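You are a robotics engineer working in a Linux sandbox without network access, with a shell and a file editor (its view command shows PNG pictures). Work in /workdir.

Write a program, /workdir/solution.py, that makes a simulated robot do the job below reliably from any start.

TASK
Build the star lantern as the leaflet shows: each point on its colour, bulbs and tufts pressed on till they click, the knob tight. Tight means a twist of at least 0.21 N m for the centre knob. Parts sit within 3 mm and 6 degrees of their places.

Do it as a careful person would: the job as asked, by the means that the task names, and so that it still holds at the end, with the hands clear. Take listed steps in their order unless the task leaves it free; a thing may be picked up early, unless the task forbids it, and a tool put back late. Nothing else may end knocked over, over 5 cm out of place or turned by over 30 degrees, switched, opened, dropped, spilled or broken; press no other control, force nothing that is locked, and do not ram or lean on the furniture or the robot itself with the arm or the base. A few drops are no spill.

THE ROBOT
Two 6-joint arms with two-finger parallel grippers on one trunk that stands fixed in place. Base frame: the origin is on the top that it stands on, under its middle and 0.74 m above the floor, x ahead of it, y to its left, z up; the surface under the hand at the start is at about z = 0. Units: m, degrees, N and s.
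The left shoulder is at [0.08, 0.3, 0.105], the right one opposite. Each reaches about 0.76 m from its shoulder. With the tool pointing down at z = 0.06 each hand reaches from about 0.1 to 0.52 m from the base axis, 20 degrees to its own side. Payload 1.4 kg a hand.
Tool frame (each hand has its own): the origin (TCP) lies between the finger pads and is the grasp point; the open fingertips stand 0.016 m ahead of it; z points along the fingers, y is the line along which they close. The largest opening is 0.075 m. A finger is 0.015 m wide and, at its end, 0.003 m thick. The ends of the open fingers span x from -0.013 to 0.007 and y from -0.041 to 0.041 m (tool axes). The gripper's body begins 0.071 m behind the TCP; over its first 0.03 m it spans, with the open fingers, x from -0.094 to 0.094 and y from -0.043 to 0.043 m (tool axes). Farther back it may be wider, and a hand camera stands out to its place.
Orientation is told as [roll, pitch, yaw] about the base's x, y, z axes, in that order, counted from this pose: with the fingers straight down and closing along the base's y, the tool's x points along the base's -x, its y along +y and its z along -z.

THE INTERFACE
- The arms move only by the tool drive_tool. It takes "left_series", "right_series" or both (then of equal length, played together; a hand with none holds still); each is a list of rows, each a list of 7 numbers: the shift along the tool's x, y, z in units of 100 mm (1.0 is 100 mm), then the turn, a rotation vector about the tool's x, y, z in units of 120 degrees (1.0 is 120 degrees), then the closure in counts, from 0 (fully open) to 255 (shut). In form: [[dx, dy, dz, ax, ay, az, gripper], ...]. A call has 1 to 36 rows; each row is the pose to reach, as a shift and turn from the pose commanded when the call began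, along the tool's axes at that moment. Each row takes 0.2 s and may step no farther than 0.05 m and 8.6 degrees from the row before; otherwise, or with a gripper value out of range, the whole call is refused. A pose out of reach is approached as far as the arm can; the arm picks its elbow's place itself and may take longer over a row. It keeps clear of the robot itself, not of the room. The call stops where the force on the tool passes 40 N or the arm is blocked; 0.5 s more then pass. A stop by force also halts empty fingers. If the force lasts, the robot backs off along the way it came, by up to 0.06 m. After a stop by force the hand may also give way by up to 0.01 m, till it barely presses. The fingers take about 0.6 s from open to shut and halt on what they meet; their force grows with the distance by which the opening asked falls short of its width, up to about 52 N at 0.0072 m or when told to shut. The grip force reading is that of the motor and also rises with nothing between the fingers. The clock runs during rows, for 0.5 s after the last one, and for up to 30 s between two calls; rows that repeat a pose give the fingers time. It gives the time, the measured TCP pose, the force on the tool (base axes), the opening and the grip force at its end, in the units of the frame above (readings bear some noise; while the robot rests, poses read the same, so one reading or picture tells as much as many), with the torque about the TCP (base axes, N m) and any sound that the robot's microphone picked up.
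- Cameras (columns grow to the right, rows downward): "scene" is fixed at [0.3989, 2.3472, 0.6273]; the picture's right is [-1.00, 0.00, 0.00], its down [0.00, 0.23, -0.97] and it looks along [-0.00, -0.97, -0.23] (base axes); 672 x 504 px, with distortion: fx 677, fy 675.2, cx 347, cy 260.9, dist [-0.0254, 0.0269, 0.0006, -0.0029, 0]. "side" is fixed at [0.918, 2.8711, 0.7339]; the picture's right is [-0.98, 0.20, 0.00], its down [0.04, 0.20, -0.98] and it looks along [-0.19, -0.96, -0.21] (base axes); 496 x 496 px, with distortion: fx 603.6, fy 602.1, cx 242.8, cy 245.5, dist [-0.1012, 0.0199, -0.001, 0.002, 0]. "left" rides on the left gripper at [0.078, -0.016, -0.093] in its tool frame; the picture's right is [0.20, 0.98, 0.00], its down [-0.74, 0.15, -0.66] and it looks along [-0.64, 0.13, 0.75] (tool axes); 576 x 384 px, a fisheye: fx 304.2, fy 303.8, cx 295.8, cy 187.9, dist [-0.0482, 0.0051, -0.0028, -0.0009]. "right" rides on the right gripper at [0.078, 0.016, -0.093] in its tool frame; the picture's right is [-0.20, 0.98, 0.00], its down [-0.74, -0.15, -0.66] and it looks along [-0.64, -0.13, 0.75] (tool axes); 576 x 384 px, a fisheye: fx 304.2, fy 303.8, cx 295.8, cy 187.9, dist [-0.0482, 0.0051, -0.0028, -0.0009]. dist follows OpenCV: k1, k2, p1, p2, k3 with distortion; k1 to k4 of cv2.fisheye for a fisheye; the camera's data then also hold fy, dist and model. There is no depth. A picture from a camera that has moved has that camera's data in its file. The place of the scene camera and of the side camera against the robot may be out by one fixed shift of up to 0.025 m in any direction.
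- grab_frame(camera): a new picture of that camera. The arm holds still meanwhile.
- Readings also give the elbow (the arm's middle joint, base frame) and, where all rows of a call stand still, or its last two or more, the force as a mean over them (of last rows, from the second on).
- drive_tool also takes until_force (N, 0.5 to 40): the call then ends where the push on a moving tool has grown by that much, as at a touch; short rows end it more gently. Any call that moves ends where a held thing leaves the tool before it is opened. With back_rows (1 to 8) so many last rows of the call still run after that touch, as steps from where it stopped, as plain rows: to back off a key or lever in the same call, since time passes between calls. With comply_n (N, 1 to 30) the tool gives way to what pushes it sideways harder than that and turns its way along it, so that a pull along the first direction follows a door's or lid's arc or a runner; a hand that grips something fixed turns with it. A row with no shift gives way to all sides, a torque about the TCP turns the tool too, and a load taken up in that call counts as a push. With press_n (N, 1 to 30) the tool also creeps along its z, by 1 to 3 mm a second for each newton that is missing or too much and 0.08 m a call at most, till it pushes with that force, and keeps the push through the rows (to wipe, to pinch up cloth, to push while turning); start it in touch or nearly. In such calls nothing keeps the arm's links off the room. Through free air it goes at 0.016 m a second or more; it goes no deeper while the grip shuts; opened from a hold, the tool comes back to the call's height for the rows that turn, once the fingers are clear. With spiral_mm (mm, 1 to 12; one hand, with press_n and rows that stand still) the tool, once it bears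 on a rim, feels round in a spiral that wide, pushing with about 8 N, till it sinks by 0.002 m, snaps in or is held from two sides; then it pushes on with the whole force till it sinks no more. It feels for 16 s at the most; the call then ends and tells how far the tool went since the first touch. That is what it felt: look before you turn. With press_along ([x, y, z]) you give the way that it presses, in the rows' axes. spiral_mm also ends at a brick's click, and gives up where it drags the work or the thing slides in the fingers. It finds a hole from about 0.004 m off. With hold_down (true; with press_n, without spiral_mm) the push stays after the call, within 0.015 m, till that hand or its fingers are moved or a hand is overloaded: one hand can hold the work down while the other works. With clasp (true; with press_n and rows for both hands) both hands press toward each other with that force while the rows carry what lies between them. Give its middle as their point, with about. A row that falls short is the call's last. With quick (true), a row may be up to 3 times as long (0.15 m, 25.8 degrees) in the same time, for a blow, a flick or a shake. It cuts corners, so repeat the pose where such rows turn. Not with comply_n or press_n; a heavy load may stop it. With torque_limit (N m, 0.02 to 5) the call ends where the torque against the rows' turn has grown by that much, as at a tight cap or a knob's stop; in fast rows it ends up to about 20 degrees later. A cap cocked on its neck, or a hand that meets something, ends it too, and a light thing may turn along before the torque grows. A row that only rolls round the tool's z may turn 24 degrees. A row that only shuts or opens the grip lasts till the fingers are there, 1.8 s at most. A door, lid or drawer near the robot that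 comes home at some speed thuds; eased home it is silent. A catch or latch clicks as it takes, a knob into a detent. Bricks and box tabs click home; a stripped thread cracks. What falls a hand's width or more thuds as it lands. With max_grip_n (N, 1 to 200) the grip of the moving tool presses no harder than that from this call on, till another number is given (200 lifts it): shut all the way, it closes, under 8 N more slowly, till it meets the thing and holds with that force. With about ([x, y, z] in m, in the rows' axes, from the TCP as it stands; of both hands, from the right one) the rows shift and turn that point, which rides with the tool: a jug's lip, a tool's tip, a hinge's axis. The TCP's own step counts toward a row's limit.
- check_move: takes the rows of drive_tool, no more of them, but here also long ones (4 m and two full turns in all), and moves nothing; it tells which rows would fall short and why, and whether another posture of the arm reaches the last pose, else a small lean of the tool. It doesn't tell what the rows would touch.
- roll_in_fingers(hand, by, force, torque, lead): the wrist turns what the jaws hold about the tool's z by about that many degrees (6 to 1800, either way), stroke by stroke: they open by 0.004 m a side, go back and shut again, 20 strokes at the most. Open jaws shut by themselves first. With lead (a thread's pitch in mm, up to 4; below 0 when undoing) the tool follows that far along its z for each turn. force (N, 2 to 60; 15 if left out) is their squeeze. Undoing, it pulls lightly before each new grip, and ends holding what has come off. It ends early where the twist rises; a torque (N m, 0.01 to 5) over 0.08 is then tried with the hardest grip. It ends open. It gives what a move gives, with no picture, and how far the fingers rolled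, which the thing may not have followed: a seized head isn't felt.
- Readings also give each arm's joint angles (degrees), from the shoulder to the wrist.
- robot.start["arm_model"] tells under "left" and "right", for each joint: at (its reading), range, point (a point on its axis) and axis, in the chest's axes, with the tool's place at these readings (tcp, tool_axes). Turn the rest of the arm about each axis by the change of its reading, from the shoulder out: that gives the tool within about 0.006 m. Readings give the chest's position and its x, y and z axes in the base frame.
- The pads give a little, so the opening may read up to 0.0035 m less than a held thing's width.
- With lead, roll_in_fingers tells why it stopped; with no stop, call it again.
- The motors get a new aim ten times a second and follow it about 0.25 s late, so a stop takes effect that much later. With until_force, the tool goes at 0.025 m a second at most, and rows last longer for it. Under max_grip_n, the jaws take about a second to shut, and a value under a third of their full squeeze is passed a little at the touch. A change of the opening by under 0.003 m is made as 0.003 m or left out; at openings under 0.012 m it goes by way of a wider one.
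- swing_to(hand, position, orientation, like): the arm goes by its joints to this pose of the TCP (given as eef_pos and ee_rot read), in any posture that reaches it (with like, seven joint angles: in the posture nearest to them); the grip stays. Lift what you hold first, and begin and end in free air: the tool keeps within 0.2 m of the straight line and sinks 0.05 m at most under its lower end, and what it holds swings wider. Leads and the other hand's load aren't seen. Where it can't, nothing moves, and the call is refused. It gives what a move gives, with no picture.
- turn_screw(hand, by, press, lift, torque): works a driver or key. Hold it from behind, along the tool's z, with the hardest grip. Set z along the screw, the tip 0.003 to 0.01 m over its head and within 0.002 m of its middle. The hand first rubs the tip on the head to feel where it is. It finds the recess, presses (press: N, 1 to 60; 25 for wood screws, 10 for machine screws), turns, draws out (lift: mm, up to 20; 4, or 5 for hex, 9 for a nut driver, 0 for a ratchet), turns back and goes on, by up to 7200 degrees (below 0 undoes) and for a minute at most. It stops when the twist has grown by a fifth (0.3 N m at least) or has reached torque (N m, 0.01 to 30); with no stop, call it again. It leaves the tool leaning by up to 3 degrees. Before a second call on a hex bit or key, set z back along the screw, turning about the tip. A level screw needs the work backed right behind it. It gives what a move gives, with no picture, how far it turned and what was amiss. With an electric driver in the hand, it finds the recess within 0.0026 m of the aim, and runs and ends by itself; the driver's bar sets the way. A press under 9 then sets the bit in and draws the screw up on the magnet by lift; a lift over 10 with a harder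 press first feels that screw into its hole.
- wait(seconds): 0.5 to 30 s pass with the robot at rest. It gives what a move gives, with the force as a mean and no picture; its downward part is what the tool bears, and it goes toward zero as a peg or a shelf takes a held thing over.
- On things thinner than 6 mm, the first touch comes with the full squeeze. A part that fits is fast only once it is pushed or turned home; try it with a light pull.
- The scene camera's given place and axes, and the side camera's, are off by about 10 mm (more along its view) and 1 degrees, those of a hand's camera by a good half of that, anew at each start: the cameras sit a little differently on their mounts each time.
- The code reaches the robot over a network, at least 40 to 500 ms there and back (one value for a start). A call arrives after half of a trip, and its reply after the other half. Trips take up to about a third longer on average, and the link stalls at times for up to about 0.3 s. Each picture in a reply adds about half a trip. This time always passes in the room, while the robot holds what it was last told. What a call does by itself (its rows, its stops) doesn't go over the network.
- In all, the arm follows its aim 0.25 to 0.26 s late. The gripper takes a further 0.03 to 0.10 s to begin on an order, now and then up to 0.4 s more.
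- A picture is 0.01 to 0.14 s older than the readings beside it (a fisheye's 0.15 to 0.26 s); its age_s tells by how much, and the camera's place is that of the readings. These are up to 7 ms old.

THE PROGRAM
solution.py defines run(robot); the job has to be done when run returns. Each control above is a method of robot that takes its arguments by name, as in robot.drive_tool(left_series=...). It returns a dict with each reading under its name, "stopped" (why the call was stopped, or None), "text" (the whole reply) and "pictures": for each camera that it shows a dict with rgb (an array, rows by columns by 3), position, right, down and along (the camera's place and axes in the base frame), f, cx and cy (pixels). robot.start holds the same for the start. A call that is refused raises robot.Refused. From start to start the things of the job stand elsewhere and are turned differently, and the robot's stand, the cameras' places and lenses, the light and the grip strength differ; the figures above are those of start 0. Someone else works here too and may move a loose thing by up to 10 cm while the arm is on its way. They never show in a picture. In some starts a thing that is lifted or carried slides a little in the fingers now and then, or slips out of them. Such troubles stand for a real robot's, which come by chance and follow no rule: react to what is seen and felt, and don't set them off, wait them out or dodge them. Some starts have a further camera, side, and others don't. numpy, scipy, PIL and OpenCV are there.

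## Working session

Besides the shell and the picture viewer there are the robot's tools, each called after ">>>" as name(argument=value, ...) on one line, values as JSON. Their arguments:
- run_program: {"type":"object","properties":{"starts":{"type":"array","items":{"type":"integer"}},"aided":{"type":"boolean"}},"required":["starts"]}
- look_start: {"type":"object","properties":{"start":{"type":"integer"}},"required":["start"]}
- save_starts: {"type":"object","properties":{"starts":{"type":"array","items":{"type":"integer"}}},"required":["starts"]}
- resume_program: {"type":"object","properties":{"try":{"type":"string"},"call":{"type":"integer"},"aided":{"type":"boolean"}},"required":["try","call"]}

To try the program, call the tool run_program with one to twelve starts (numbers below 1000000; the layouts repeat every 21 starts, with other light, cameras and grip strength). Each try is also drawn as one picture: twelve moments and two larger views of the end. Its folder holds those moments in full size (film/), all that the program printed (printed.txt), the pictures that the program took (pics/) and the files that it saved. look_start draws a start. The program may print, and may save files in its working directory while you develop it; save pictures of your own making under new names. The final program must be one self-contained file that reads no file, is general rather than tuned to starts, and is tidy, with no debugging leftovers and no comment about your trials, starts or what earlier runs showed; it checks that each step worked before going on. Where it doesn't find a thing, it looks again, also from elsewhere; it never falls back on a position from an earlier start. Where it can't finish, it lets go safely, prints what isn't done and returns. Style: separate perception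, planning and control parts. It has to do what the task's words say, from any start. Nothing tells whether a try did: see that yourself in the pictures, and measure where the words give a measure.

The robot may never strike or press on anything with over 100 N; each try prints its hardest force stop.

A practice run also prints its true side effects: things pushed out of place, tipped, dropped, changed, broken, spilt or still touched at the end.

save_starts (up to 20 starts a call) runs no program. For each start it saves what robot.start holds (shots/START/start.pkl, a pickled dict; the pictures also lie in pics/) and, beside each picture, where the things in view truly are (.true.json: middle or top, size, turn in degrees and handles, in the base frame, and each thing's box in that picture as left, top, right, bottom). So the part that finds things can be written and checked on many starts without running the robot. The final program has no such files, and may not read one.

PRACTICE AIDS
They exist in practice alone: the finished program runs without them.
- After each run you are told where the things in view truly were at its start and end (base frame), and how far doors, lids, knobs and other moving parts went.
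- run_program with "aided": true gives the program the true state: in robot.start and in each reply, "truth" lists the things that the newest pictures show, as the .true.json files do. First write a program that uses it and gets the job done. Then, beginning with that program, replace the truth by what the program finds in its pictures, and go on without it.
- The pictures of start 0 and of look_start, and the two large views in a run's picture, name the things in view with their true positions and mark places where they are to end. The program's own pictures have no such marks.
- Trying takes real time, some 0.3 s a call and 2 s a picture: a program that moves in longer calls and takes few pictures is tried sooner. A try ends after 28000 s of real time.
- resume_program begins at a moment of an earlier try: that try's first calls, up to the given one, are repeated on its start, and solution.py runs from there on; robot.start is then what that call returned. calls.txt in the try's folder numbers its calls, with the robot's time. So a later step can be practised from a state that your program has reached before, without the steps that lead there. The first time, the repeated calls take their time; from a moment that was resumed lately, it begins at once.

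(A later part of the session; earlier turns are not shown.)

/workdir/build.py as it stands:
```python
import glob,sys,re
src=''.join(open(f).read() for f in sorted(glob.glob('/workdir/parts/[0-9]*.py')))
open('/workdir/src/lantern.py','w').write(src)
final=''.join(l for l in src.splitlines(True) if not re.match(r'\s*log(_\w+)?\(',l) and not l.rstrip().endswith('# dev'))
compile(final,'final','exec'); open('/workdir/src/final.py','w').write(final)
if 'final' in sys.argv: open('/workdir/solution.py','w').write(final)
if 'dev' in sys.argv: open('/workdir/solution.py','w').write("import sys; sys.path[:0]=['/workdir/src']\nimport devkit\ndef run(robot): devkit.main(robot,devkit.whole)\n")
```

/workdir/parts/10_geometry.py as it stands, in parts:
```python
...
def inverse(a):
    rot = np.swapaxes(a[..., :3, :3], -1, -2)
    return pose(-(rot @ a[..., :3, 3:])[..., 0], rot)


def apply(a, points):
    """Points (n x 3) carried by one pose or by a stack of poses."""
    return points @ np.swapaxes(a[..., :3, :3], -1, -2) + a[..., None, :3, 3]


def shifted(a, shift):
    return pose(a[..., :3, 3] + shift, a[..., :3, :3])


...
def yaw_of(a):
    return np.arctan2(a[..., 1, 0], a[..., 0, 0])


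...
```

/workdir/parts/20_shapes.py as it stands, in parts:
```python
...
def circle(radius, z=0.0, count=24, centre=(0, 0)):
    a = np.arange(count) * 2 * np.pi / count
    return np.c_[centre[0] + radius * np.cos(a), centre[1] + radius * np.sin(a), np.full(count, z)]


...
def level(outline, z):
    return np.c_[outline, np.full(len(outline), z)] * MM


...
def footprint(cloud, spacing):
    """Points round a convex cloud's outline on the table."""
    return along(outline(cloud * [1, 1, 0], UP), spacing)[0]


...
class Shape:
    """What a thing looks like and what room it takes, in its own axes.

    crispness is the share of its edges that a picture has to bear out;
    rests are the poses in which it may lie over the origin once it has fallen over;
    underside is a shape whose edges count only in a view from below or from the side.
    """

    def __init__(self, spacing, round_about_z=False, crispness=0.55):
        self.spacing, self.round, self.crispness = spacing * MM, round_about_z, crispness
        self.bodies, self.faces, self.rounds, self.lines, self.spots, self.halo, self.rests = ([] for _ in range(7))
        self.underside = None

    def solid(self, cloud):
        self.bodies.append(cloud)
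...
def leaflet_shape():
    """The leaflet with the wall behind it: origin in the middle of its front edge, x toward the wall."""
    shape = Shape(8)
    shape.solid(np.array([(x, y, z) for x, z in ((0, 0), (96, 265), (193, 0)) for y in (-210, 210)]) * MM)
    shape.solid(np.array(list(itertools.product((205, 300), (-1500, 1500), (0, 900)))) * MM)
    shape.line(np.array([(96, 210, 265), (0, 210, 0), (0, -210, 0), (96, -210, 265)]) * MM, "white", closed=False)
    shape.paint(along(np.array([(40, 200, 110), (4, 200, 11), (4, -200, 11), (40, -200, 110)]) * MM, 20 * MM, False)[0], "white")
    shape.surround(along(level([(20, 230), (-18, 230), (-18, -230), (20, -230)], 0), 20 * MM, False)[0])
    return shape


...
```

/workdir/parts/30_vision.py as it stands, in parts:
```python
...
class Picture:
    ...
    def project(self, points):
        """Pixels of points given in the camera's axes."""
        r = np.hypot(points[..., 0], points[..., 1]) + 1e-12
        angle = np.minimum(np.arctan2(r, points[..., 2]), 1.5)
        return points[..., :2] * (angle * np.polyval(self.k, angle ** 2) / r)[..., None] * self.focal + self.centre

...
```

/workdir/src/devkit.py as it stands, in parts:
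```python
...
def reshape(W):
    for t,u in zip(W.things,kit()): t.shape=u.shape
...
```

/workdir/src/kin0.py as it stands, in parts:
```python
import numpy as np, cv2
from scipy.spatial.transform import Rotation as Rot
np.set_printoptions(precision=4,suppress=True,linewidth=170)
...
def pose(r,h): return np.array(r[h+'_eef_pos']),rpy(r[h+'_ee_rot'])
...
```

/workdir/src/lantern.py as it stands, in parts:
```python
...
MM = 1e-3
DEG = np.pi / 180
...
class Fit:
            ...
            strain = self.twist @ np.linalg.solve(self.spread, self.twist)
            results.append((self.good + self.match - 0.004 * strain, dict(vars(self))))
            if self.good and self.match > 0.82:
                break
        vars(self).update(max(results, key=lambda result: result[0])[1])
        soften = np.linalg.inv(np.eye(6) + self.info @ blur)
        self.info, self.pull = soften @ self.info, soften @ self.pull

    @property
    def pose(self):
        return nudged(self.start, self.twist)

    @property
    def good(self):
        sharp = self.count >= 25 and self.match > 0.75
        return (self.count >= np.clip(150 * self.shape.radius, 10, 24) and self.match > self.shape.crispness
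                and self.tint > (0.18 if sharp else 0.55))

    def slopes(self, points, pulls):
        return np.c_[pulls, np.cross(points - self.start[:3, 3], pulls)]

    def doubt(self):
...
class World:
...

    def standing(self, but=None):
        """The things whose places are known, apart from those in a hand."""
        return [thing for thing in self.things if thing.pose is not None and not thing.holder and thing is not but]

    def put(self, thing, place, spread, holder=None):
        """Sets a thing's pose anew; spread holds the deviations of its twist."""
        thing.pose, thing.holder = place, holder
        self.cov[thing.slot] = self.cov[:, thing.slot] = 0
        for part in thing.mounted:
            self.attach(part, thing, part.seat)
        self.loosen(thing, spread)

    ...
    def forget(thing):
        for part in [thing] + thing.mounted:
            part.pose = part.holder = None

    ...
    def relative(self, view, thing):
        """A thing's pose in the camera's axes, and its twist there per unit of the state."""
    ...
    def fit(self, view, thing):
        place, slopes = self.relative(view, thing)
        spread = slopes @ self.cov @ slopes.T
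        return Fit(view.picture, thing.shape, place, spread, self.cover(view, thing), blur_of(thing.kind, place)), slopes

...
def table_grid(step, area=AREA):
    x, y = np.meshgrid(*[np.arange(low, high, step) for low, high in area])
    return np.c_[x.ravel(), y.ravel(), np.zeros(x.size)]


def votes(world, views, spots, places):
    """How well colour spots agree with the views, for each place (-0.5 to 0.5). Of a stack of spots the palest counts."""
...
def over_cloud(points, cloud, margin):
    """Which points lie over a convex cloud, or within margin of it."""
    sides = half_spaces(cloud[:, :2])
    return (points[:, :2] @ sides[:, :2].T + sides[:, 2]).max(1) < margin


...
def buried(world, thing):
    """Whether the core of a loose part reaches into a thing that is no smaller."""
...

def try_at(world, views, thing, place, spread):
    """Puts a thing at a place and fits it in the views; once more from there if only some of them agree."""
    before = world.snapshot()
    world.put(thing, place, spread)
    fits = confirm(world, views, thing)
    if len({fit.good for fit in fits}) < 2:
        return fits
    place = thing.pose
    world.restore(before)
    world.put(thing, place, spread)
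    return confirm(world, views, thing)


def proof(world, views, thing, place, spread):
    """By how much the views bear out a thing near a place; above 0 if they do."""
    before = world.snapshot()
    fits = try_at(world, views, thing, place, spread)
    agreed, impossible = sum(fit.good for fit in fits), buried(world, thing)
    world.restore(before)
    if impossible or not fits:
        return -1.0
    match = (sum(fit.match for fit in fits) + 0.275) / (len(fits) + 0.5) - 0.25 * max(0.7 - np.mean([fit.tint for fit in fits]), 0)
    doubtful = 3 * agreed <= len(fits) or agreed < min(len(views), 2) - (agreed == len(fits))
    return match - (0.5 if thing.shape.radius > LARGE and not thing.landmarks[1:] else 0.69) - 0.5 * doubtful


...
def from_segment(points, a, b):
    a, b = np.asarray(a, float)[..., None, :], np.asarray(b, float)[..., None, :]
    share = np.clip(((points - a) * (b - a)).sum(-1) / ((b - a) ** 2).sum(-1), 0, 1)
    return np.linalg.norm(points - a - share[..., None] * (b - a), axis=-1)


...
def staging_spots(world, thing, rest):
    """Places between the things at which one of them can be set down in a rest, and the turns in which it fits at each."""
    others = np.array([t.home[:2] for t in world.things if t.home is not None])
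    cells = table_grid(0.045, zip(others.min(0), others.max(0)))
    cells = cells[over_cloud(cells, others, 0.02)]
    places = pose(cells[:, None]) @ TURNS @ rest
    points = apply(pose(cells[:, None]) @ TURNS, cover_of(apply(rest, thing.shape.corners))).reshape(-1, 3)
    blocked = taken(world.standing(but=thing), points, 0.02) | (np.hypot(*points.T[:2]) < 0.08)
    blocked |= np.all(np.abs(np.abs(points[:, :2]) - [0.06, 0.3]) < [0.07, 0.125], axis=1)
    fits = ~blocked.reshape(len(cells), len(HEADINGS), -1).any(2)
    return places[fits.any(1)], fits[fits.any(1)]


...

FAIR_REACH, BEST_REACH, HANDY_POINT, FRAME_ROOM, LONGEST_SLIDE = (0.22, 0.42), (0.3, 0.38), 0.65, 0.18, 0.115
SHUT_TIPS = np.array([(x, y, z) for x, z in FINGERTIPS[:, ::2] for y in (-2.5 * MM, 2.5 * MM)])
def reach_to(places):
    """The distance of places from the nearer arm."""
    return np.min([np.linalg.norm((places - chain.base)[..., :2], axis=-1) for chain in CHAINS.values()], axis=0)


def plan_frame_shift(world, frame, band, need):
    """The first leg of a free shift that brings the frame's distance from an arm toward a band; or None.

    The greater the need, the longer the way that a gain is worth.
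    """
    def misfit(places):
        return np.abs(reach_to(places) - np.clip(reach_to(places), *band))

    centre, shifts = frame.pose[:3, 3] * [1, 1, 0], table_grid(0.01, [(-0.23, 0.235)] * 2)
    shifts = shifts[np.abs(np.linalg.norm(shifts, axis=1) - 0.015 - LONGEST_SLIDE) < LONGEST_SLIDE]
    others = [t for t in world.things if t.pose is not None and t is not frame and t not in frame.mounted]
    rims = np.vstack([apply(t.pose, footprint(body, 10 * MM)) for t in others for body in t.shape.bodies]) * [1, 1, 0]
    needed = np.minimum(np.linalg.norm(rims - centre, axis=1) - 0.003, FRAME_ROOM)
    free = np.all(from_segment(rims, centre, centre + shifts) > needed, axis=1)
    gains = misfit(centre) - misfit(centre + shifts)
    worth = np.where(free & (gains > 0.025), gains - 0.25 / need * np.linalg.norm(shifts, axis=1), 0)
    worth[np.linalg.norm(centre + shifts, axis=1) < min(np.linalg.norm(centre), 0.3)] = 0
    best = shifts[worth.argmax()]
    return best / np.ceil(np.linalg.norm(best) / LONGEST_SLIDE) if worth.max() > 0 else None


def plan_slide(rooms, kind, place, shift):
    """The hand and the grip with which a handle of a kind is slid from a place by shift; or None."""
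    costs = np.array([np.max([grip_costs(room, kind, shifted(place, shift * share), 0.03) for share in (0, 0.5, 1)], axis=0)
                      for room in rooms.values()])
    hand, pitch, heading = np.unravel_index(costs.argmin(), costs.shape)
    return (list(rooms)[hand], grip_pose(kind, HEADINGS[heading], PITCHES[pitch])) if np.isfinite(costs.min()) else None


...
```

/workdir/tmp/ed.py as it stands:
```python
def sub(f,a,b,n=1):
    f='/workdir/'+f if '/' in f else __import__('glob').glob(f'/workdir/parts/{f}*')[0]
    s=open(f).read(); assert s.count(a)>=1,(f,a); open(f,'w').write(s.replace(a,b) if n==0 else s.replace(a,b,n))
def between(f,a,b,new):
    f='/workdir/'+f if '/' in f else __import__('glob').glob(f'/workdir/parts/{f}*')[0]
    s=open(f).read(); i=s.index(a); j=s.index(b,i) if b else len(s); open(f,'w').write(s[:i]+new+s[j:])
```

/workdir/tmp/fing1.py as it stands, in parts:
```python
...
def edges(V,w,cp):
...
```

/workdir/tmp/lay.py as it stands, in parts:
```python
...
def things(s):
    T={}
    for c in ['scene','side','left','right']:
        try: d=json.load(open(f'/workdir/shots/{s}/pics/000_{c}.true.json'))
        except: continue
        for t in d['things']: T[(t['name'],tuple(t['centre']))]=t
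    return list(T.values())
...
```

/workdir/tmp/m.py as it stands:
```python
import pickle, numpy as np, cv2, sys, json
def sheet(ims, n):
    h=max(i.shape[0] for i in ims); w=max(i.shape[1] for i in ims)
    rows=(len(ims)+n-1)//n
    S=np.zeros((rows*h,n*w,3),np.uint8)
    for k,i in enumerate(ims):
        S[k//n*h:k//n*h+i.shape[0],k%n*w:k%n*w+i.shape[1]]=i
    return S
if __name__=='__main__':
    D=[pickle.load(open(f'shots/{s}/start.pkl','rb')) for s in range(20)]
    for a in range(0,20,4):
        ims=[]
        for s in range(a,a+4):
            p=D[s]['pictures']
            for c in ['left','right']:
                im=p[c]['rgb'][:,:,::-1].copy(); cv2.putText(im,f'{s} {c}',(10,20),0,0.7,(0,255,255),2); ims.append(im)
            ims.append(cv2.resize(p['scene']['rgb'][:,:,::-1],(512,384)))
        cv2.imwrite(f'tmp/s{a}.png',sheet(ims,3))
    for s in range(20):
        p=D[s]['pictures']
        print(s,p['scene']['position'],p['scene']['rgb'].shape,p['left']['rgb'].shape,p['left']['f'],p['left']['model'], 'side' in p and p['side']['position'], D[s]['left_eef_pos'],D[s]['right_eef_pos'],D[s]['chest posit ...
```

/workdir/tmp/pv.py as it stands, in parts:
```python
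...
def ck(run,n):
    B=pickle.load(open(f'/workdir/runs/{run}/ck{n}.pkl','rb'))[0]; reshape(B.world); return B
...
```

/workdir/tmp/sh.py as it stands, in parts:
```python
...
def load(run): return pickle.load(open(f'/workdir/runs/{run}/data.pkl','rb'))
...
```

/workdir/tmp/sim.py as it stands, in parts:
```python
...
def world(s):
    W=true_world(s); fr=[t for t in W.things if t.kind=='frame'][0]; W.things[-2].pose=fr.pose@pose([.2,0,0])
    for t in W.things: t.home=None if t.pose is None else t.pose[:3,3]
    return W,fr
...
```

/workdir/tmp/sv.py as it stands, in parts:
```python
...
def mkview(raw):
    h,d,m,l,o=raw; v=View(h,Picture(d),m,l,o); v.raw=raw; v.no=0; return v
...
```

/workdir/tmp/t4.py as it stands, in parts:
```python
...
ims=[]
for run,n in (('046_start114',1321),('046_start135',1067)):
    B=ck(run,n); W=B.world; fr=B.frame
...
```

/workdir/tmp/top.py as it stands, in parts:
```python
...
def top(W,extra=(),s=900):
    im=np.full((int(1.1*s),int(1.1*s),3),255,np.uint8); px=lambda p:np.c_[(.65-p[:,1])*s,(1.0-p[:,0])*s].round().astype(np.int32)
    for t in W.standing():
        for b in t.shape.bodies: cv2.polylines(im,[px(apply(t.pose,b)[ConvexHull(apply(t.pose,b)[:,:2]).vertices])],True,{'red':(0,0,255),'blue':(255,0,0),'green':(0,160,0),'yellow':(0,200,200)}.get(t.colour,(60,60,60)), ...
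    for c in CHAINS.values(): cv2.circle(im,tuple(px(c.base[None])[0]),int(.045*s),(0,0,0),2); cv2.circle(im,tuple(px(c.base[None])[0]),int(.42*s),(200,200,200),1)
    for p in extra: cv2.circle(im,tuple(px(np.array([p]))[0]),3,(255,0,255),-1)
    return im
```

```bash
cd /workdir; cat src/devkit.py; cat tmp/stub_leaf.py; cat tmp/t3.py; cat tmp/pv.py; cat tmp/ed.py; cat tmp/sum.py
```

```text
import sys,os,pickle,time,traceback; sys.path[:0]=['/workdir/tmp','/workdir/src']
from lantern import *
import lantern, lay
np.set_printoptions(precision=2,suppress=True,linewidth=190)
KIND={'star frame':'frame','lantern bulb':'bulb','tinsel tuft':'tuft','centre knob':'knob','centre rosette':'rosette'}
SHOW6=np.array([1000]*3+[1/DEG]*3)
def start_no(): return int(os.getcwd().split('start')[-1].split('_')[0])
def tpose(t):
    a=np.radians(t['yaw']); c=np.array(t['centre']); n=t['name']
    if n=='star frame': return flat_pose(c[0],c[1],a+np.pi/2)@pose([-.0065,0,0])
    P=flat_pose(c[0],c[1],a,max(t['foot_top_z'][0],0))
    return P@pose([-.0191,0,0]) if 'point' in n else P
def true_things(s):
    out=[]
    for t in lay.things(s%21):
        n=t['name']
        if 'point' in n: c=n.split()[0]; th=Thing('point',point_shape(c),c)
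        elif n in KIND: th=Thing(KIND[n],globals()[KIND[n]+'_shape']())
        else: continue
        th.true=tpose(t); out.append(th)
    return out
def true_world(s):
    T=true_things(s); W=World(T+[Thing('leaflet',leaflet_shape()),Thing('block',block_shape())])
    for t in T: W.put(t,t.true,np.array([1,1,.2,.002*1000,.002*1000,10*(not t.shape.round)])*MM)
    fr=[t for t in T if t.kind=='frame'][0]; W.put(W.things[-2],fr.true@pose([.19,0,0]),np.zeros(6))
    b=np.array([t.true[:3,3] for t in T if t.kind=='bulb']).reshape(-1,3)
    if len(b)>1: d=b[0]-b[1]; W.put(W.things[-1],flat_pose(*b.mean(0)[:2],bearing(d)),np.zeros(6))
    return W
VERB=[2]; RAW=[]; QUIET=[0]; CALLS=[0]
def _v(self):
    r=self.robot.grab_frame(camera=self.hand); d=r["pictures"][self.hand]; v=self.state(Picture(d))
    v.no=CALLS[0]; RAW.append((self.hand,d,v.motors,v.lag,v.opening)); v.raw=RAW[-1]; del RAW[:-3]; watch(r.get('truth')); TR[0]=r.get('truth'); return v
Arm.view=_v
TRUTH={}
def watch(truth):
    if isinstance(truth,dict): truth=truth.get('things',[])
    for t in truth or []:
        n=t['name']; c=np.array(t['centre']); old=TRUTH.setdefault(n,[])
        if all(np.linalg.norm(c-o)>.008 for o in old):
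            if old and (t['foot_top_z'][0]<.008 or t['tilt']>12) and (len(old)>=5 or n.split()[1] not in('bulb','tuft')): print('   TRUTH',n,t['centre'],t['yaw'],'tilt',t['tilt'],t['foot_top_z'])
            old.append(c)
def compare(W,s):
    T=true_things(s); fr=W.things[0]; A=[t for t in T if t.kind=='frame'][0].true@inverse(fr.pose); out=[]
    for t in W.things:
        if t.kind in('frame','block'): continue
        if t.pose is None: out.append(t.name+' MISSING'); continue
        if t.kind=='leaflet': rel=inverse(fr.pose)@t.pose; out.append(f'leaflet {rel[:2,3]} {yaw_of(rel)/DEG:.0f}'); continue
        e=min([np.linalg.norm((A@t.pose-u.true)[:2,3])*1000 for u in T if u.name==t.name]+[999]); out.append(f'{t.name[:4]} {e:.0f}')
    print('SURVEY',', '.join(out))
def log(*a,level=1):
    if level<=VERB[0]: print(' '*2*level+' '.join(f'{x:.2f}' if isinstance(x,float) and abs(x)>.1 else f'{x:.4f}' if isinstance(x,float) else str(x) for x in a),f'@{CALLS[0]}' if str(a[0])[:2] in('==','!!') else '')
def log_seat(arm,thing,seat,tag='seat'):
    p=arm.tool@thing.pose if thing.holder else thing.pose; R=turn(2,bearing(arm.tool[:3,1])-np.pi/2) if arm else np.eye(3); d=difference(p,seat)
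    print(f'  {tag} {thing.kind}',both(R.T)@d*SHOW6*[1,1,1,1,1,not thing.shape.round])
class Counting:
    def __init__(s,robot): s._r=robot; s.start=robot.start; s.Refused=robot.Refused
    def __getattr__(s,k):
        f=getattr(s._r,k)
        def g(**kw):
            CALLS[0]+=1; r=f(**kw)
            for l in r['text'].splitlines():
                if l.startswith('heard'): print('   ',l,f'@{CALLS[0]}')
            return r
        return g
def checkpoint(B):
    rig=B.rig; rb=rig.robot; rig.robot=None
    rig.view=None
    for a in rig.arms.values(): a.robot=None
    for v in rig.samples.values(): v.picture.__dict__.pop('colours',None); v.picture.image=v.picture.image[:,:,:1].astype(np.uint8); v.raw=None
    pickle.dump((B,CALLS[0]),open(f'ck{CALLS[0]}.pkl','wb')); rig.robot=rb
    for a in rig.arms.values(): a.robot=rb
    print(f'checkpoint {CALLS[0]} left {len(B.steps)} cpu {time.process_time():.0f}')
def restore(robot,path):
    B,CALLS[0]=pickle.load(open(path,'rb')); B.rig.robot=rb=Counting(robot)
    for a in B.rig.arms.values(): a.robot=rb
    reshape(B.world)
    return B
def reshape(W):
    for t,u in zip(W.things,kit()): t.shape=u.shape
def begin(robot):
    if robot.start['t']>0: return restore(robot,open('/workdir/tmp/resume.txt').read().strip())
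    B=Builder(Rig(Counting(robot),World(kit()))); look_round(B.rig); compare(B.world,start_no()); checkpoint(B); return B
def overlay(view,fit,text):
    im=cv2.resize(np.asarray(view.raw[1]['rgb'])[:,:,::-1],None,fx=3,fy=3,interpolation=cv2.INTER_CUBIC)
    px=getattr(fit,'pixels',view.picture.project(apply(fit.pose,fit.shape.corners)))
    for u in px: cv2.circle(im,(int((u[0]*3+1)*16),int((u[1]*3+1)*16)),20,(255,0,255),-1,cv2.LINE_AA,4)
    c=(px.min(0)+px.max(0))/2*3; h=max(np.ptp(px,axis=0).max()*3*.7,110); M=np.array([[-190/h,0,190+c[0]*190/h],[0,-190/h,190+c[1]*190/h]])
    im=cv2.warpAffine(cv2.GaussianBlur(im,(0,0),max(h/500,.3)),M,(380,380)); cv2.putText(im,text,(3,14),0,.45,(0,255,255),1); return im
SHOW=[lambda thing,fit: not fit.good]
def log_fit(world,view,thing,fit):
    if QUIET[0]: return
    if VERB[0]>=2 or not fit.good: print(f'   fit #{view.no} {thing.name} good{int(fit.good)} m{fit.match:.2f} t{fit.tint:.2f} n{fit.count}',fit.twist*SHOW6)
    n=f'{view.no:04d}_{thing.name.replace(" ","")}'
    if not fit.good: pickle.dump((world,view.raw,world.things.index(thing)),open(f'case_{n}.pkl','wb'))
    if SHOW[0](thing,fit): cv2.imwrite(f'fit_{n}.png',overlay(view,fit,f'{view.no} {thing.name} m{fit.match:.2f} t{fit.tint:.2f} n{fit.count}'))
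_find=lantern.find
OFFERS=[None]
def log_offers(offers): OFFERS[0]=offers
lantern.log_offers=log_offers
TR=[None]
def log_views(world,views,thing,area): pickle.dump((world,[v.raw for v in views],world.things.index(thing),area,TR[0]),open(f'insp_{CALLS[0]:04d}.pkl','wb'))
lantern.log_views=log_views
def _f(world,views,things,area=AREA,fallen=False):
    QUIET[0]=1; miss=[t for t in things if t.pose is None]; t0=time.process_time(); r=_find(world,views,things,area,fallen); QUIET[0]=0
    if miss: print('   find',things[0].name,len(views),'views',[np.r_[t.pose[:3,3]*1000,lean_of(t.pose)/DEG].round() for t in miss if t.pose is not None] if fallen else '',r,np.array(sorted([o[0] for o in OFFERS[0]])[::-1][:len(miss)+2]),f'{time.process_time()-t0:.0f}s')
    return r
def log_move(arm,before,at,sense):
    free=sys._getframe(2).f_code.co_name
    held=[t.kind for t in arm.world.things if t.holder==arm.hand]
    with open('moves.pkl','ab') as f: pickle.dump((CALLS[0],arm.hand,held,free,before,at,arm.angles,sense,arm.command,arm.motors,arm.learnt.copy()),f)
lantern.log_move=log_move
lantern.find=_f; lantern.log=log; lantern.log_fit=log_fit; lantern.log_seat=log_seat; lantern.log_step=checkpoint
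def whole(robot):
    B=begin(robot)
    try: B.build(); print('DONE')
    except (Trouble,robot.Refused) as e: print('GIVE UP',e,B.steps)
    B.let_go()
def main(robot,body):
    out=sys.stdout; sys.stdout=open('log.txt','w',buffering=1)
    try: body(robot)
    except Exception: traceback.print_exc(file=sys.stdout); print(traceback.format_exc()[-300:],file=out)
    sys.stdout=out
DROP=[False]; DRNG=np.random.default_rng(5); LAST=[None]
_rows=Arm.rows; _drive=Arm.drive
def _r(self,start,commands):
    out=_rows(self,start,commands); rows=out[self.hand+'_series']
    if DROP[0] is True and len(rows)>7 and any(t.holder==self.hand for t in self.world.things) and sys._getframe(4).f_code.co_name=="travel":
        k=int(DRNG.integers(0,len(rows)-5)); c=closure_for(self.opening+.008)
        for r in rows[k:]: r[6]=c
        print('   DROP at row',k,'of',len(rows),self.chain.tool(commands[min(k+2,len(rows)-1)])[:3,3]); DROP[0]='done'
    return out
def _d(self,commands,**kw):
    _drive(self,commands,**kw)
    if DROP[0]=='done':
        DROP[0]=False; self.fingers(0); raise Trouble('dropped on purpose')
import sys; sys.path[:0]=['/workdir/src']
import devkit
def body(robot):
    devkit.SHOW[0]=lambda thing,fit: thing.kind=='leaflet'
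    rig=devkit.Rig(devkit.Counting(robot),devkit.World(devkit.kit())); survey=devkit.Survey(rig)
    for arm in rig.arms.values():
        rig.samples[arm.hand] = survey.take(arm)
        rig.world.fit_mount(rig.samples[arm.hand])
    for arm in rig.arms.values():
        arm.travel([arm.angles, devkit.PARKED])
    for thing in (rig.frame, rig.leaflet):
        print(survey.find_large(thing, list(rig.arms.values()), 24), thing.pose[:2,3], devkit.yaw_of(thing.pose)/devkit.DEG)
    devkit.pickle.dump((rig.world,[v.raw for v in survey.views]),open('sv.pkl','wb'))
    devkit.confirm(rig.world,survey.views,rig.leaflet)
def run(robot): devkit.main(robot,body)
from top import *
import sys,time
for run in sys.argv[1:]:
    for n in cks(run):
        b=ck(run,n)
        if b.frame.pose is None: continue
        r=[plan_frame_shift(b.world,b.frame,*band) for band in ((FAIR_REACH,1),(BEST_REACH,1),(BEST_REACH,4))]
        if any(x is not None for x in r): print(run,n,b.steps[:1],b.frame.pose[:2,3].round(3),reach_to(b.frame.pose[:3,3]).round(3),[None if x is None else (x[:2]*1000).round().tolist() for x in r])
from sv import *
import json
from PIL import Image
def pic_view(f,opening=.04):
    d=json.load(open(f[:-4]+'.json')); d['rgb']=np.array(Image.open(f).convert('RGB')); hand=f.split('_')[-1][:-4]
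    cam=pose(d['position'],Rotation.from_matrix(np.array([d['right'],d['down'],d['along']]).T).as_matrix())
    ch=CHAINS[hand]; m=ch.solve(cam@inverse(Calibration(ch).nominal))[0]
    v=mkview((hand,d,m,give(-gravity(ch,m)),opening)); v.no=int(os.path.basename(f).split('_')[0]); return v
def pics(run,a,b):
    fs=[(int(os.path.basename(f).split('_')[0]),f) for f in glob.glob(f'/workdir/runs/{run}/pics/*.png')]
    return [f for n,f in sorted(fs) if a<=n<=b and f.endswith(('left.png','right.png'))]
def ck(run,n):
    B=pickle.load(open(f'/workdir/runs/{run}/ck{n}.pkl','rb'))[0]; reshape(B.world); return B
def call_pics(run):
    calls=[int(l.split()[0]) for l in open(f'/workdir/runs/{run}/calls.txt') if 'grab_frame' in l]
    return dict(zip(calls,pics(run,1,99999)))
def cks(run): return sorted(int(os.path.basename(f)[2:-4]) for f in glob.glob(f'/workdir/runs/{run}/ck*.pkl'))
def sub(f,a,b,n=1):
    f='/workdir/'+f if '/' in f else __import__('glob').glob(f'/workdir/parts/{f}*')[0]
    s=open(f).read(); assert s.count(a)>=1,(f,a); open(f,'w').write(s.replace(a,b) if n==0 else s.replace(a,b,n))
def between(f,a,b,new):
    f='/workdir/'+f if '/' in f else __import__('glob').glob(f'/workdir/parts/{f}*')[0]
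    s=open(f).read(); i=s.index(a); j=s.index(b,i) if b else len(s); open(f,'w').write(s[:i]+new+s[j:])
import sys,glob,re,os
for pat in sys.argv[1:]:
  for d in sorted(glob.glob(f'/workdir/runs/{pat}*')):
    if not os.path.exists(d+'/log.txt'): continue
    L=open(d+'/log.txt').read().splitlines(); print('#####',os.path.basename(d)); cur=''; out=[]
    bad={}
    for l in L:
        s=l.strip()
        if s.startswith('=='): cur=s
        elif s.startswith('dipped'): bad[cur]=bad.get(cur,0)+1
        if re.match(r'!!|TRUTH|SHORT|GIVE|DONE|SURVEY|Traceback|\w*Error|slide\? True|heard: (?!snap)|risen',s) or (s.startswith('STOP') and 'blocked' not in s): print('  ',s[:210], ('<'+cur[3:16]+'>') if s[:2] in('!!','sl','ST','he') else '')
    print('   retries:',[(k[3:14],k.split('@')[-1],v) for k,v in bad.items() if v>1],'bad fits',sum('good0' in l for l in L),'/',sum('fit #' in l for l in L),'forces',[int(L[i].split()[1]) for i in range(len(L)) if re.match(r'\s*pressed \d+ 1',L[i])],[l for l in L if l.startswith('checkpoint')][-1:])
```

```bash
cd /workdir; cp -r parts tmp/parts_v7; cat runs/047_start145/log.txt | head -40; ls runs/047_start145; cat tmp/sv.py; cat tmp/cs.py; cat tmp/top.py
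```

```text
   find frame 1 views  False [-1.] 0s
   find frame 1 views  False [-0.77] 0s
   find frame 1 views  False [] 0s
   find frame 1 views  True [ 0.26 -1.  ] 0s
True [ 0.52 -0.07] -87.33765793927176
   find leaflet 1 views  True [ 0.18  0.16 -1.  ] 0s
True [0.31 0.37] 89.99126187276869
   fit #8 leaflet good1 m0.78 t0.97 n51 [ 0.85 -4.29 -7.12 -0.32 -0.08 -0.37]
   fit #6 leaflet good1 m0.70 t0.98 n79 [-4.72 32.91 17.94 -0.4  -1.84  3.  ]
calls.txt
film
film.png
fit_0006_leaflet.png
fit_0008_leaflet.png
log.txt
moves.pkl
pics
printed.txt
solution.py
sv.pkl
import sys; sys.path[:0]=['/workdir/src']
from devkit import *
import devkit, copy, glob
devkit.QUIET[0]=1; lantern.log_fit=lambda *a:None; lantern.find=devkit._find
def mkview(raw):
    h,d,m,l,o=raw; v=View(h,Picture(d),m,l,o); v.raw=raw; v.no=0; return v
def truth_of(DATA):
    T=[]
    for _,tr in DATA:
        tr=tr.get('things') if isinstance(tr,dict) else tr
        for t in tr or []:
            n=t['name']; k=n.split()[0]+' point' if 'point' in n else KIND.get(n)
            if not k: continue
            c=np.array(t['centre'])
            if k not in('bulb','tuft'): T=[x for x in T if x[0]!=k]
            T=[x for x in T if x[0]!=k or np.linalg.norm(x[1]['centre']-c)>.01]+[(k,t)]
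    return T
def load(s):
    MARK,W1,DATA=pickle.load(open(f'/workdir/runs/034_start{s}/survey.pkl','rb'))
    return MARK,W1,DATA,truth_of(DATA)
def err(W,T,name,p):
    A=tpose(dict(T)['frame'])@inverse(W.things[0].pose)
    return min([np.linalg.norm((A@p-tpose(t))[:2,3])*1000 for k,t in T if k==name]+[999])
STARTS=[42,43,44,46,47,49,51,52,55,56,58,59]
if __name__=='__main__':
  for s in map(int,sys.argv[1:]):
    MARK,W1,DATA,T=load(s); W=MARK['world']; f=MARK['first']
    views=[mkview(r) for r,_ in DATA[f-MARK['nviews']:f+9]][-24:]
    print(s,len(DATA),f,MARK['last'],'truth',len(T),'final:',[(t.name,round(e)) for t in W1.things if t.name in SEATS for e in [999 if t.pose is None else err(W1,T,t.name,t.pose)] if e>7])
    for name in SEATS:
        th=[t for t in W.things if t.name==name]; t=th[0]; out=[]
        for place in itertools.islice(candidates(W,views,t,AREA),len(th)+4):
            b=W.snapshot(); sc=votes(W,views,t.shape.spots+t.shape.halo,place[None])[0]
            W.put(t,place,NEW_SPREAD*[1,1,1,1,1,not t.shape.round]); F=[]
            lantern.log_fit=lambda w,v,tt,fit:F.append(fit)
            a,r=confirm(W,views,t); e=err(W,T,name,t.pose); sc2=votes(W,views,t.shape.spots+t.shape.halo,t.pose[None])[0]
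            out.append(f"{'T' if e<8 else 'F'} v{sc:.2f}/{sc2:.2f} {a}:{r} m{np.mean([x.match for x in F]+[0]*(not F)):.2f} t{np.mean([x.tint for x in F]+[0]*(not F)):.2f}"); W.restore(b)
        print('   ',name[:6],' | '.join(out))
from pv import *
from m import sheet
def draw(W,v,text=''):
    im=np.ascontiguousarray(np.asarray(v.raw[1]['rgb'])[:,:,::-1])
    for t in W.things:
        if t.pose is None or t.kind in('leaflet','block') or (t.holder and t.holder!=v.hand): continue
        P=W.relative(v,t)[0]; pts=apply(P,t.shape.edges(inverse(P)[:3,3])[0]); ok=~hidden(apply(inverse(P),pts),inverse(P)[:3,3],t.shape.faces); ok[ok]=~W.cover(v,t)(pts[ok]) if ok.any() else False
        for u in v.picture.project(pts[ok&(pts[:,2]>0)]): cv2.circle(im,(int(u[0]*16),int(u[1]*16)),12,(255,0,255),-1,cv2.LINE_AA,4)
    cv2.putText(im,text,(3,14),0,.5,(0,255,255),1); return im
if __name__=='__main__':
    ims=[]
    for f in sys.argv[1:]:
        W,raw,i=pickle.load(open('/workdir/runs/'+f,'rb')); reshape(W); v=mkview(raw); ims.append(draw(W,v,f[-20:])); print(f,v.motors/DEG,v.lag/DEG,W.arms[v.hand].errors[6:24]/DEG)
    cv2.imwrite('a.png',sheet(ims,2))
from pv import *
def top(W,extra=(),s=900):
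    im=np.full((int(1.1*s),int(1.1*s),3),255,np.uint8); px=lambda p:np.c_[(.65-p[:,1])*s,(1.0-p[:,0])*s].round().astype(np.int32)
    for t in W.standing():
        for b in t.shape.bodies: cv2.polylines(im,[px(apply(t.pose,b)[ConvexHull(apply(t.pose,b)[:,:2]).vertices])],True,{'red':(0,0,255),'blue':(255,0,0),'green':(0,160,0),'yellow':(0,200,200)}.get(t.colour,(60,60,60)),1)
    for c in CHAINS.values(): cv2.circle(im,tuple(px(c.base[None])[0]),int(.045*s),(0,0,0),2); cv2.circle(im,tuple(px(c.base[None])[0]),int(.42*s),(200,200,200),1)
    for p in extra: cv2.circle(im,tuple(px(np.array([p]))[0]),3,(255,0,255),-1)
    return im
```

```bash
cd /workdir/tmp; cat > l1.py <<'E'
from cs import *
W,raws=pickle.load(open('/workdir/runs/047_start145/sv.pkl','rb')); reshape(W)
views=[mkview(r) for r in raws]; L=W.things[1]; ims=[]
for v in views:
    im=np.ascontiguousarray(np.asarray(v.raw[1]['rgb'])[:,:,::-1]); P=W.relative(v,L)[0]
    for pts,col in ((L.shape.edges(inverse(P)[:3,3])[0],(255,0,255)),(L.shape.halo[0][0],(0,255,0)),(L.shape.spots[0][0],(255,0,0))):
        q=apply(P,pts)
        for u in v.picture.project(q[q[:,2]>0]): cv2.circle(im,(int(u[0]*16),int(u[1]*16)),20,col,-1,cv2.LINE_AA,4)
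    ims.append(im)
print(len(ims)); cv2.imwrite('a.png',sheet(ims,3))
E
python l1.py
```

```text
4
```

View /workdir/tmp/a.png

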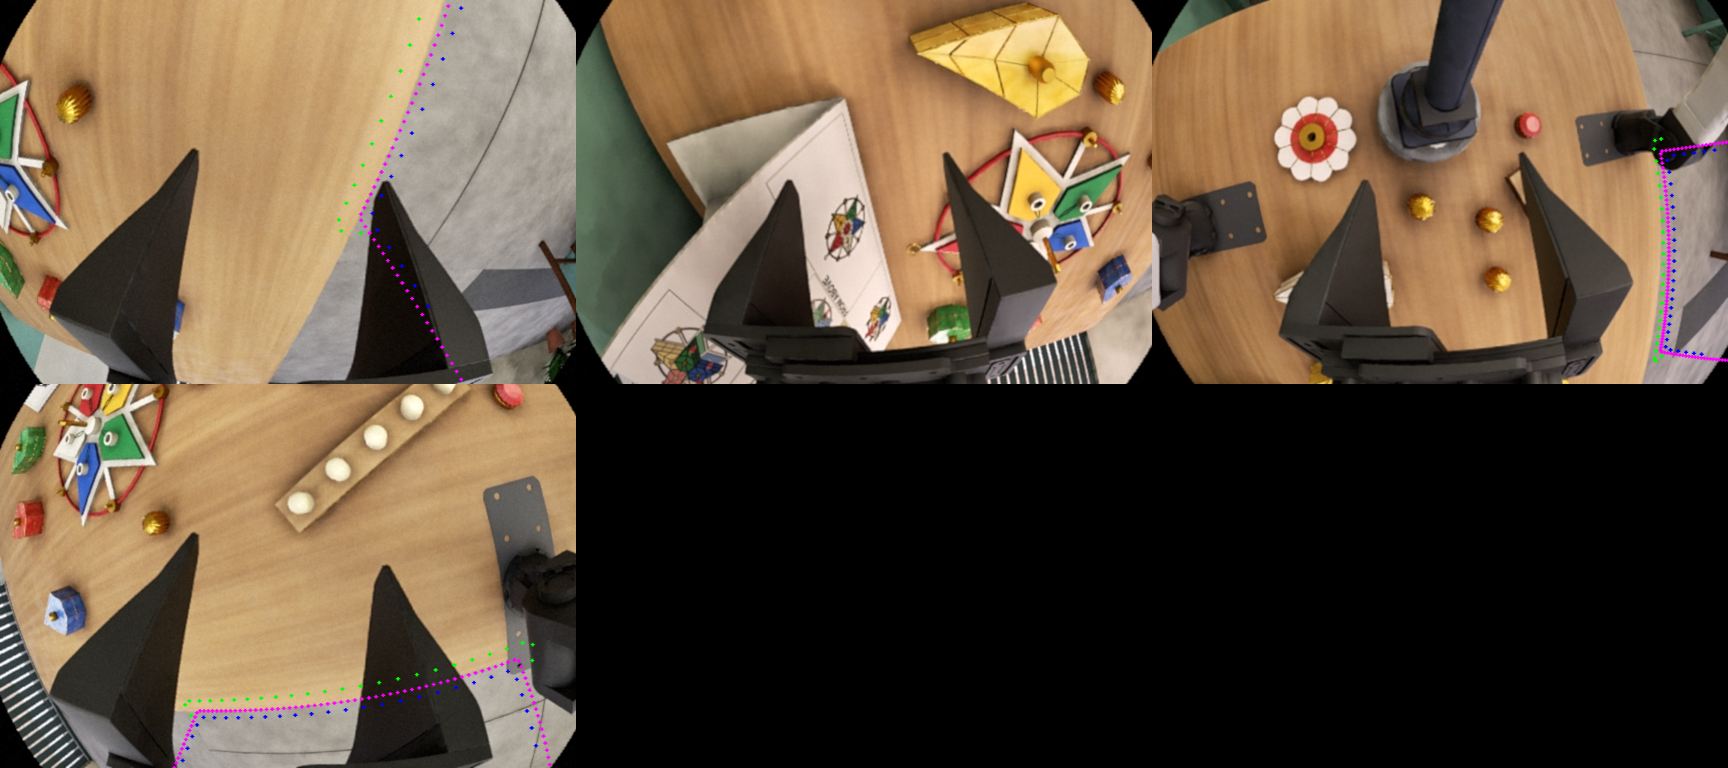

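```bash
cd /workdir/tmp; cat > e1.py <<'E'
from ed import *
sub('20','''    rests are the poses in which it may lie over the origin once it has fallen over;
''','''    rests are the poses in which it may lie over the origin once it has fallen over;
    flanks are strips of the table, of which at least one has to show bare wood;
''')
sub('20','''self.bodies, self.faces, self.rounds, self.lines, self.spots, self.halo, self.rests = ([] for _ in range(7))''','''self.bodies, self.faces, self.rounds, self.lines, self.spots, self.halo, self.rests, self.flanks = ([] for _ in range(8))''')
sub('20','''(20, -230)], 0), 20 * MM, False)[0])
''','''(20, -230)], 0), 20 * MM, False)[0])
    shape.flanks = [level([(x, y) for x in range(25, 130, 15)], 0) for y in (-235, 235)]
''')
sub('45','''def try_at(''','''def flanked(world, views, thing):
    """Whether the table shows beside a thing that could be mistaken for the floor beyond the table's edge."""
    return max((votes(world, views, [(flank, "wood")], thing.pose[None])[0] for flank in thing.shape.flanks), default=1) > 0.08


def try_at(''')
sub('45','''sum(fit.good for fit in fits), buried(world, thing)
''','''sum(fit.good for fit in fits), buried(world, thing) or not flanked(world, views, thing)
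''')
E
python e1.py; cd ..; python build.py; cd tmp; cat > l2.py <<'E'
from cs import *
W,raws=pickle.load(open('/workdir/runs/047_start145/sv.pkl','rb')); reshape(W)
views=[mkview(r) for r in raws]; L=W.things[1]
for v in views:
    W.forget(L); print(devkit._find(W,[v],[L]),[(round(o[0],2),o[1][:2,3].round(2),round(yaw_of(o[1])/DEG)) for o in devkit.OFFERS[0]])
    if L.pose is not None: print([votes(W,[v],[(f,'wood')],L.pose[None]) for f in L.shape.flanks])
E
python l2.py; cat lay.py; grep -h "SURVEY" ../runs/04[456]*/log.txt | cut -c1-50
```

```text
False [(-1.0, array([0.51, 0.37]), 90), (-1.0, array([0.45, 0.37]), 90), (-1.0, array([0.57, 0.37]), 90), (-1.0, array([0.63, 0.37]), 90), (-1.0, array([0.39, 0.37]), 89)]
True [(np.float64(0.21), array([ 0.49, -0.27]), -90), (np.float64(-0.66), array([ 0.48, -0.35]), 74), (-1.0, array([ 0.35, -0.27]), -90), (-1.0, array([ 0.3 , -0.27]), -90), (-1.0, array([ 0.38, -0.27]), -90)]
[array([0.21]), array([0.])]
False [(-1.0, array([0.32, 0.29]), 87), (-1.0, array([0.36, 0.29]), 88), (-1.0, array([-0.03,  0.33]), 80), (-1.0, array([-0.01, -0.1 ]), -89), (-1.0, array([-0.07,  0.33]), 79)]
False [(-1.0, array([0.34, 0.36]), 91), (-1.0, array([0.4 , 0.37]), 91), (-1.0, array([0.49, 0.37]), 91), (-1.0, array([0.45, 0.37]), 91), (-1.0, array([0.31, 0.37]), 88)]
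import json, numpy as np, cv2, sys
sys.path.insert(0,'tmp')
from m import sheet
def things(s):
    T={}
    for c in ['scene','side','left','right']:
        try: d=json.load(open(f'/workdir/shots/{s}/pics/000_{c}.true.json'))
        except: continue
        for t in d['things']: T[(t['name'],tuple(t['centre']))]=t
    return list(T.values())
if __name__=='__main__':
  ims=[]
  for s in range(21):
    im=np.full((330,380,3),120,np.uint8)
    def P(x,y): return (int(190+50-y*330),int(300-x*330))
    for sy in(.3,-.3):
        cv2.circle(im,P(0.06,sy),10,(0,0,0),-1); cv2.circle(im,P(0.08,sy),int(.55*330),(90,90,90),1)
    cv2.circle(im,P(0,0),8,(0,0,0),-1)
    for t in things(s):
        x,y,_=t['centre'];n=t['name']
        col={'red':(0,0,255),'yel':(0,255,255),'gre':(0,200,0),'blu':(255,0,0),'whi':(255,255,255),'sta':(200,200,200),'lan':(200,255,255),'tin':(0,160,220),'cen':(200,0,255)}.get(n[:3],(0,0,0))
        r=int(t['size'][0]/2*330)
        if 'point' in n: r=int(0.035*330)
        cv2.circle(im,P(x,y),r,col,1 if n=='star frame' else -1)
        a=np.radians(t['yaw'])
        if 'star' in n: cv2.line(im,P(x,y),P(x+.07*np.cos(a),y+.07*np.sin(a)),col,2)
    cv2.putText(im,str(s),(5,20),0,.7,(0,0,0),2); cv2.rectangle(im,(0,0),(379,329),(0,0,0))
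    ims.append(im)
    print(s,[(t['name'][:3],t['centre'][:2],t['yaw']) for t in things(s) if 'star' in t['name'] or 'cen' in t['name']])
  cv2.imwrite('tmp/lay.png',sheet(ims,5))
SURVEY leaflet [0.23 0.15] -5, red  2, whit 2, blu
SURVEY leaflet [0.2 0. ] -2, red  2, whit 3, blue 
SURVEY leaflet [ 0.19 -0.1 ] 0, red  1, whit 3, bl
SURVEY leaflet [ 0.2  -0.02] 1, red  1, whit 1, bl
SURVEY leaflet [ 0.19 -0.01] -3, red  3, whit 2, b
SURVEY leaflet [0.24 0.1 ] -5, red  1, whit 2, blu
SURVEY leaflet [0.2  0.01] -3, red  2, whit 4, blu
SURVEY leaflet [0.23 0.06] -10, red  0, whit 2, bl
SURVEY leaflet [ 0.2  -0.04] -6, red  1, whit 2, b
SURVEY leaflet [0.2 0. ] -1, red  0, whit 2, blue 
SURVEY leaflet [0.2  0.09] 7, red  4, whit 4, blue
SURVEY leaflet [0.2  0.04] -3, red  0, whit 90, bl
SURVEY leaflet [ 0.21 -0.03] -0, red  1, whit 2, b
SURVEY leaflet [ 0.2  -0.03] 6, red  1, whit 1, bl
SURVEY leaflet [0.22 0.01] -2, red  2, whit 1, blu
SURVEY leaflet [ 0.18 -0.04] 7, red  58, whit 47, 
SURVEY leaflet [ 0.27 -0.02] 2, red  89, whit 94, 
SURVEY leaflet [0.2  0.02] 1, red  2, whit 3, blue
SURVEY leaflet [ 0.2  -0.06] 3, red  2, whit 0, bl
SURVEY leaflet [0.2  0.03] 0, red  1, whit 0, blue
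SURVEY leaflet [0.28 0.03] 6, red  93, whit 87, bl
SURVEY leaflet [0.2  0.02] 4, red  1, whit 1, blue
SURVEY leaflet [0.23 0.03] -7, red  2, whit 1, blu
SURVEY leaflet [ 0.2  -0.08] 5, red  2, whit 2, bl
SURVEY leaflet [0.21 0.03] 2, red  1, whit 1, blue
SURVEY leaflet [-0.45 -0.17] 178, red  2, whit 2, 
```

```bash
cd /workdir/tmp; cat > e2.py <<'E'
from ed import *
between('57','def plan_frame_shift(','def plan_slide(','''def plan_frame_shift(world, frame, band, need):
    """The first leg of a free way that brings the frame's distance from an arm toward a band; or None.

    The greater the need, the longer the way that a gain is worth.
    """
    def misfit(places):
        return np.abs(reach_to(places) - np.clip(reach_to(places), *band))

    centre, shifts = frame.pose[:3, 3] * [1, 1, 0], table_grid(0.0125, [(-0.25, 0.255)] * 2)
    cells = centre + shifts[np.argsort(np.linalg.norm(shifts, axis=1))]
    others = [t for t in world.things if t.pose is not None and t is not frame and t not in frame.mounted]
    rims = np.vstack([apply(t.pose, footprint(body, 10 * MM)) for t in others for body in t.shape.bodies]) * [1, 1, 0]
    needed = np.minimum(np.linalg.norm(rims - centre, axis=1) - 0.003, FRAME_ROOM)
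    free = np.all(cdist(cells, rims) > needed, axis=1) & (np.linalg.norm(cells, axis=1) > min(np.linalg.norm(centre) - MM, 0.3))
    cells = cells[free & over_cloud(cells, np.vstack([world.homes, centre]), 0.02)]
    steps = cdist(cells, cells)
    lengths, before = dijkstra(steps * (steps < 0.03), indices=0, return_predecessors=True)
    gains = misfit(centre) - misfit(cells)
    end = np.where(gains > 0.025, gains - 0.25 / need * lengths, 0).clip(0).argmax()
    while end and not (steps[0, end] < LONGEST_SLIDE and np.all(from_segment(rims, centre, cells[end]) > needed - 2 * MM)):
        end = before[end]
    return cells[end] - centre if end else None


''')
sub('57','FAIR_REACH, BEST_REACH, HANDY_POINT, FRAME_ROOM, LONGEST_SLIDE = (0.22, 0.42)','FAIR_REACH, BEST_REACH, HANDY_POINT, FRAME_ROOM, LONGEST_SLIDE = (0.25, 0.42)')
sub('10','from scipy.spatial.transform','from scipy.spatial.distance import cdist\nfrom scipy.spatial.transform')
sub('55','''    others = np.array([t.home[:2] for t in world.things if t.home is not None])
    cells = table_grid(0.045, zip(others.min(0), others.max(0)))
    cells = cells[over_cloud(cells, others, 0.02)]
''','''    cells = table_grid(0.045, zip(world.homes.min(0)[:2], world.homes.max(0)[:2]))
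    cells = cells[over_cloud(cells, world.homes, 0.02)]
''')
sub('40','''    def standing(self, but=None):''','''    @property
    def homes(self):
        """The places at which the things were first found; the table is known to lie between them."""
        return np.array([thing.home for thing in self.things if thing.home is not None])

    def standing(self, but=None):''')
E
python e2.py; cd ..; python build.py; cd tmp; cat > t6.py <<'E'
from top import *
from m import sheet
import time
ims=[]
for run,n in (('046_start114',1321),('046_start135',1067),('045_start114',1188)):
  for need in (1,3):
    b=ck(run,n); W=b.world; way=[b.frame.pose[:3,3]]; t0=time.time()
    for k in range(6):
        s=plan_frame_shift(W,b.frame,BEST_REACH,need)
        if s is None: break
        W.put(b.frame,shifted(b.frame.pose,s),np.zeros(6)); way.append(b.frame.pose[:3,3])
    print(run,need,[ (w[:2].round(3).tolist(),reach_to(w).round(3)) for w in way],time.time()-t0)
    ims.append(cv2.resize(top(W,way+list(W.homes)),None,fx=.6,fy=.6,interpolation=cv2.INTER_AREA))
cv2.imwrite('a.png',sheet(ims,3))
E
python t6.py
```

```text
046_start114 1 [([0.534, 0.124], np.float64(0.505)), ([0.509, 0.049], np.float64(0.514)), ([0.471, -0.001], np.float64(0.509)), ([0.396, -0.038], np.float64(0.426)), ([0.334, -0.038], np.float64(0.379))] 0.0785226821899414
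046_start114 3 [([0.534, 0.124], np.float64(0.505)), ([0.509, 0.049], np.float64(0.514)), ([0.471, -0.001], np.float64(0.509)), ([0.396, -0.038], np.float64(0.426)), ([0.334, -0.038], np.float64(0.379))] 0.06319952011108398
046_start135 1 [([0.509, 0.122], np.float64(0.483)), ([0.484, 0.047], np.float64(0.494)), ([0.422, -0.015], np.float64(0.46)), ([0.359, -0.04], np.float64(0.396))] 0.0449833869934082
046_start135 3 [([0.509, 0.122], np.float64(0.483)), ([0.484, 0.047], np.float64(0.494)), ([0.422, -0.015], np.float64(0.46)), ([0.359, -0.04], np.float64(0.396))] 0.045746803283691406
045_start114 1 [([0.529, 0.077], np.float64(0.52)), ([0.479, 0.002], np.float64(0.514)), ([0.391, -0.036], np.float64(0.424))] 0.03260493278503418
045_start114 3 [([0.529, 0.077], np.float64(0.52)), ([0.479, 0.002], np.float64(0.514)), ([0.391, -0.036], np.float64(0.424))] 0.033170461654663086
```

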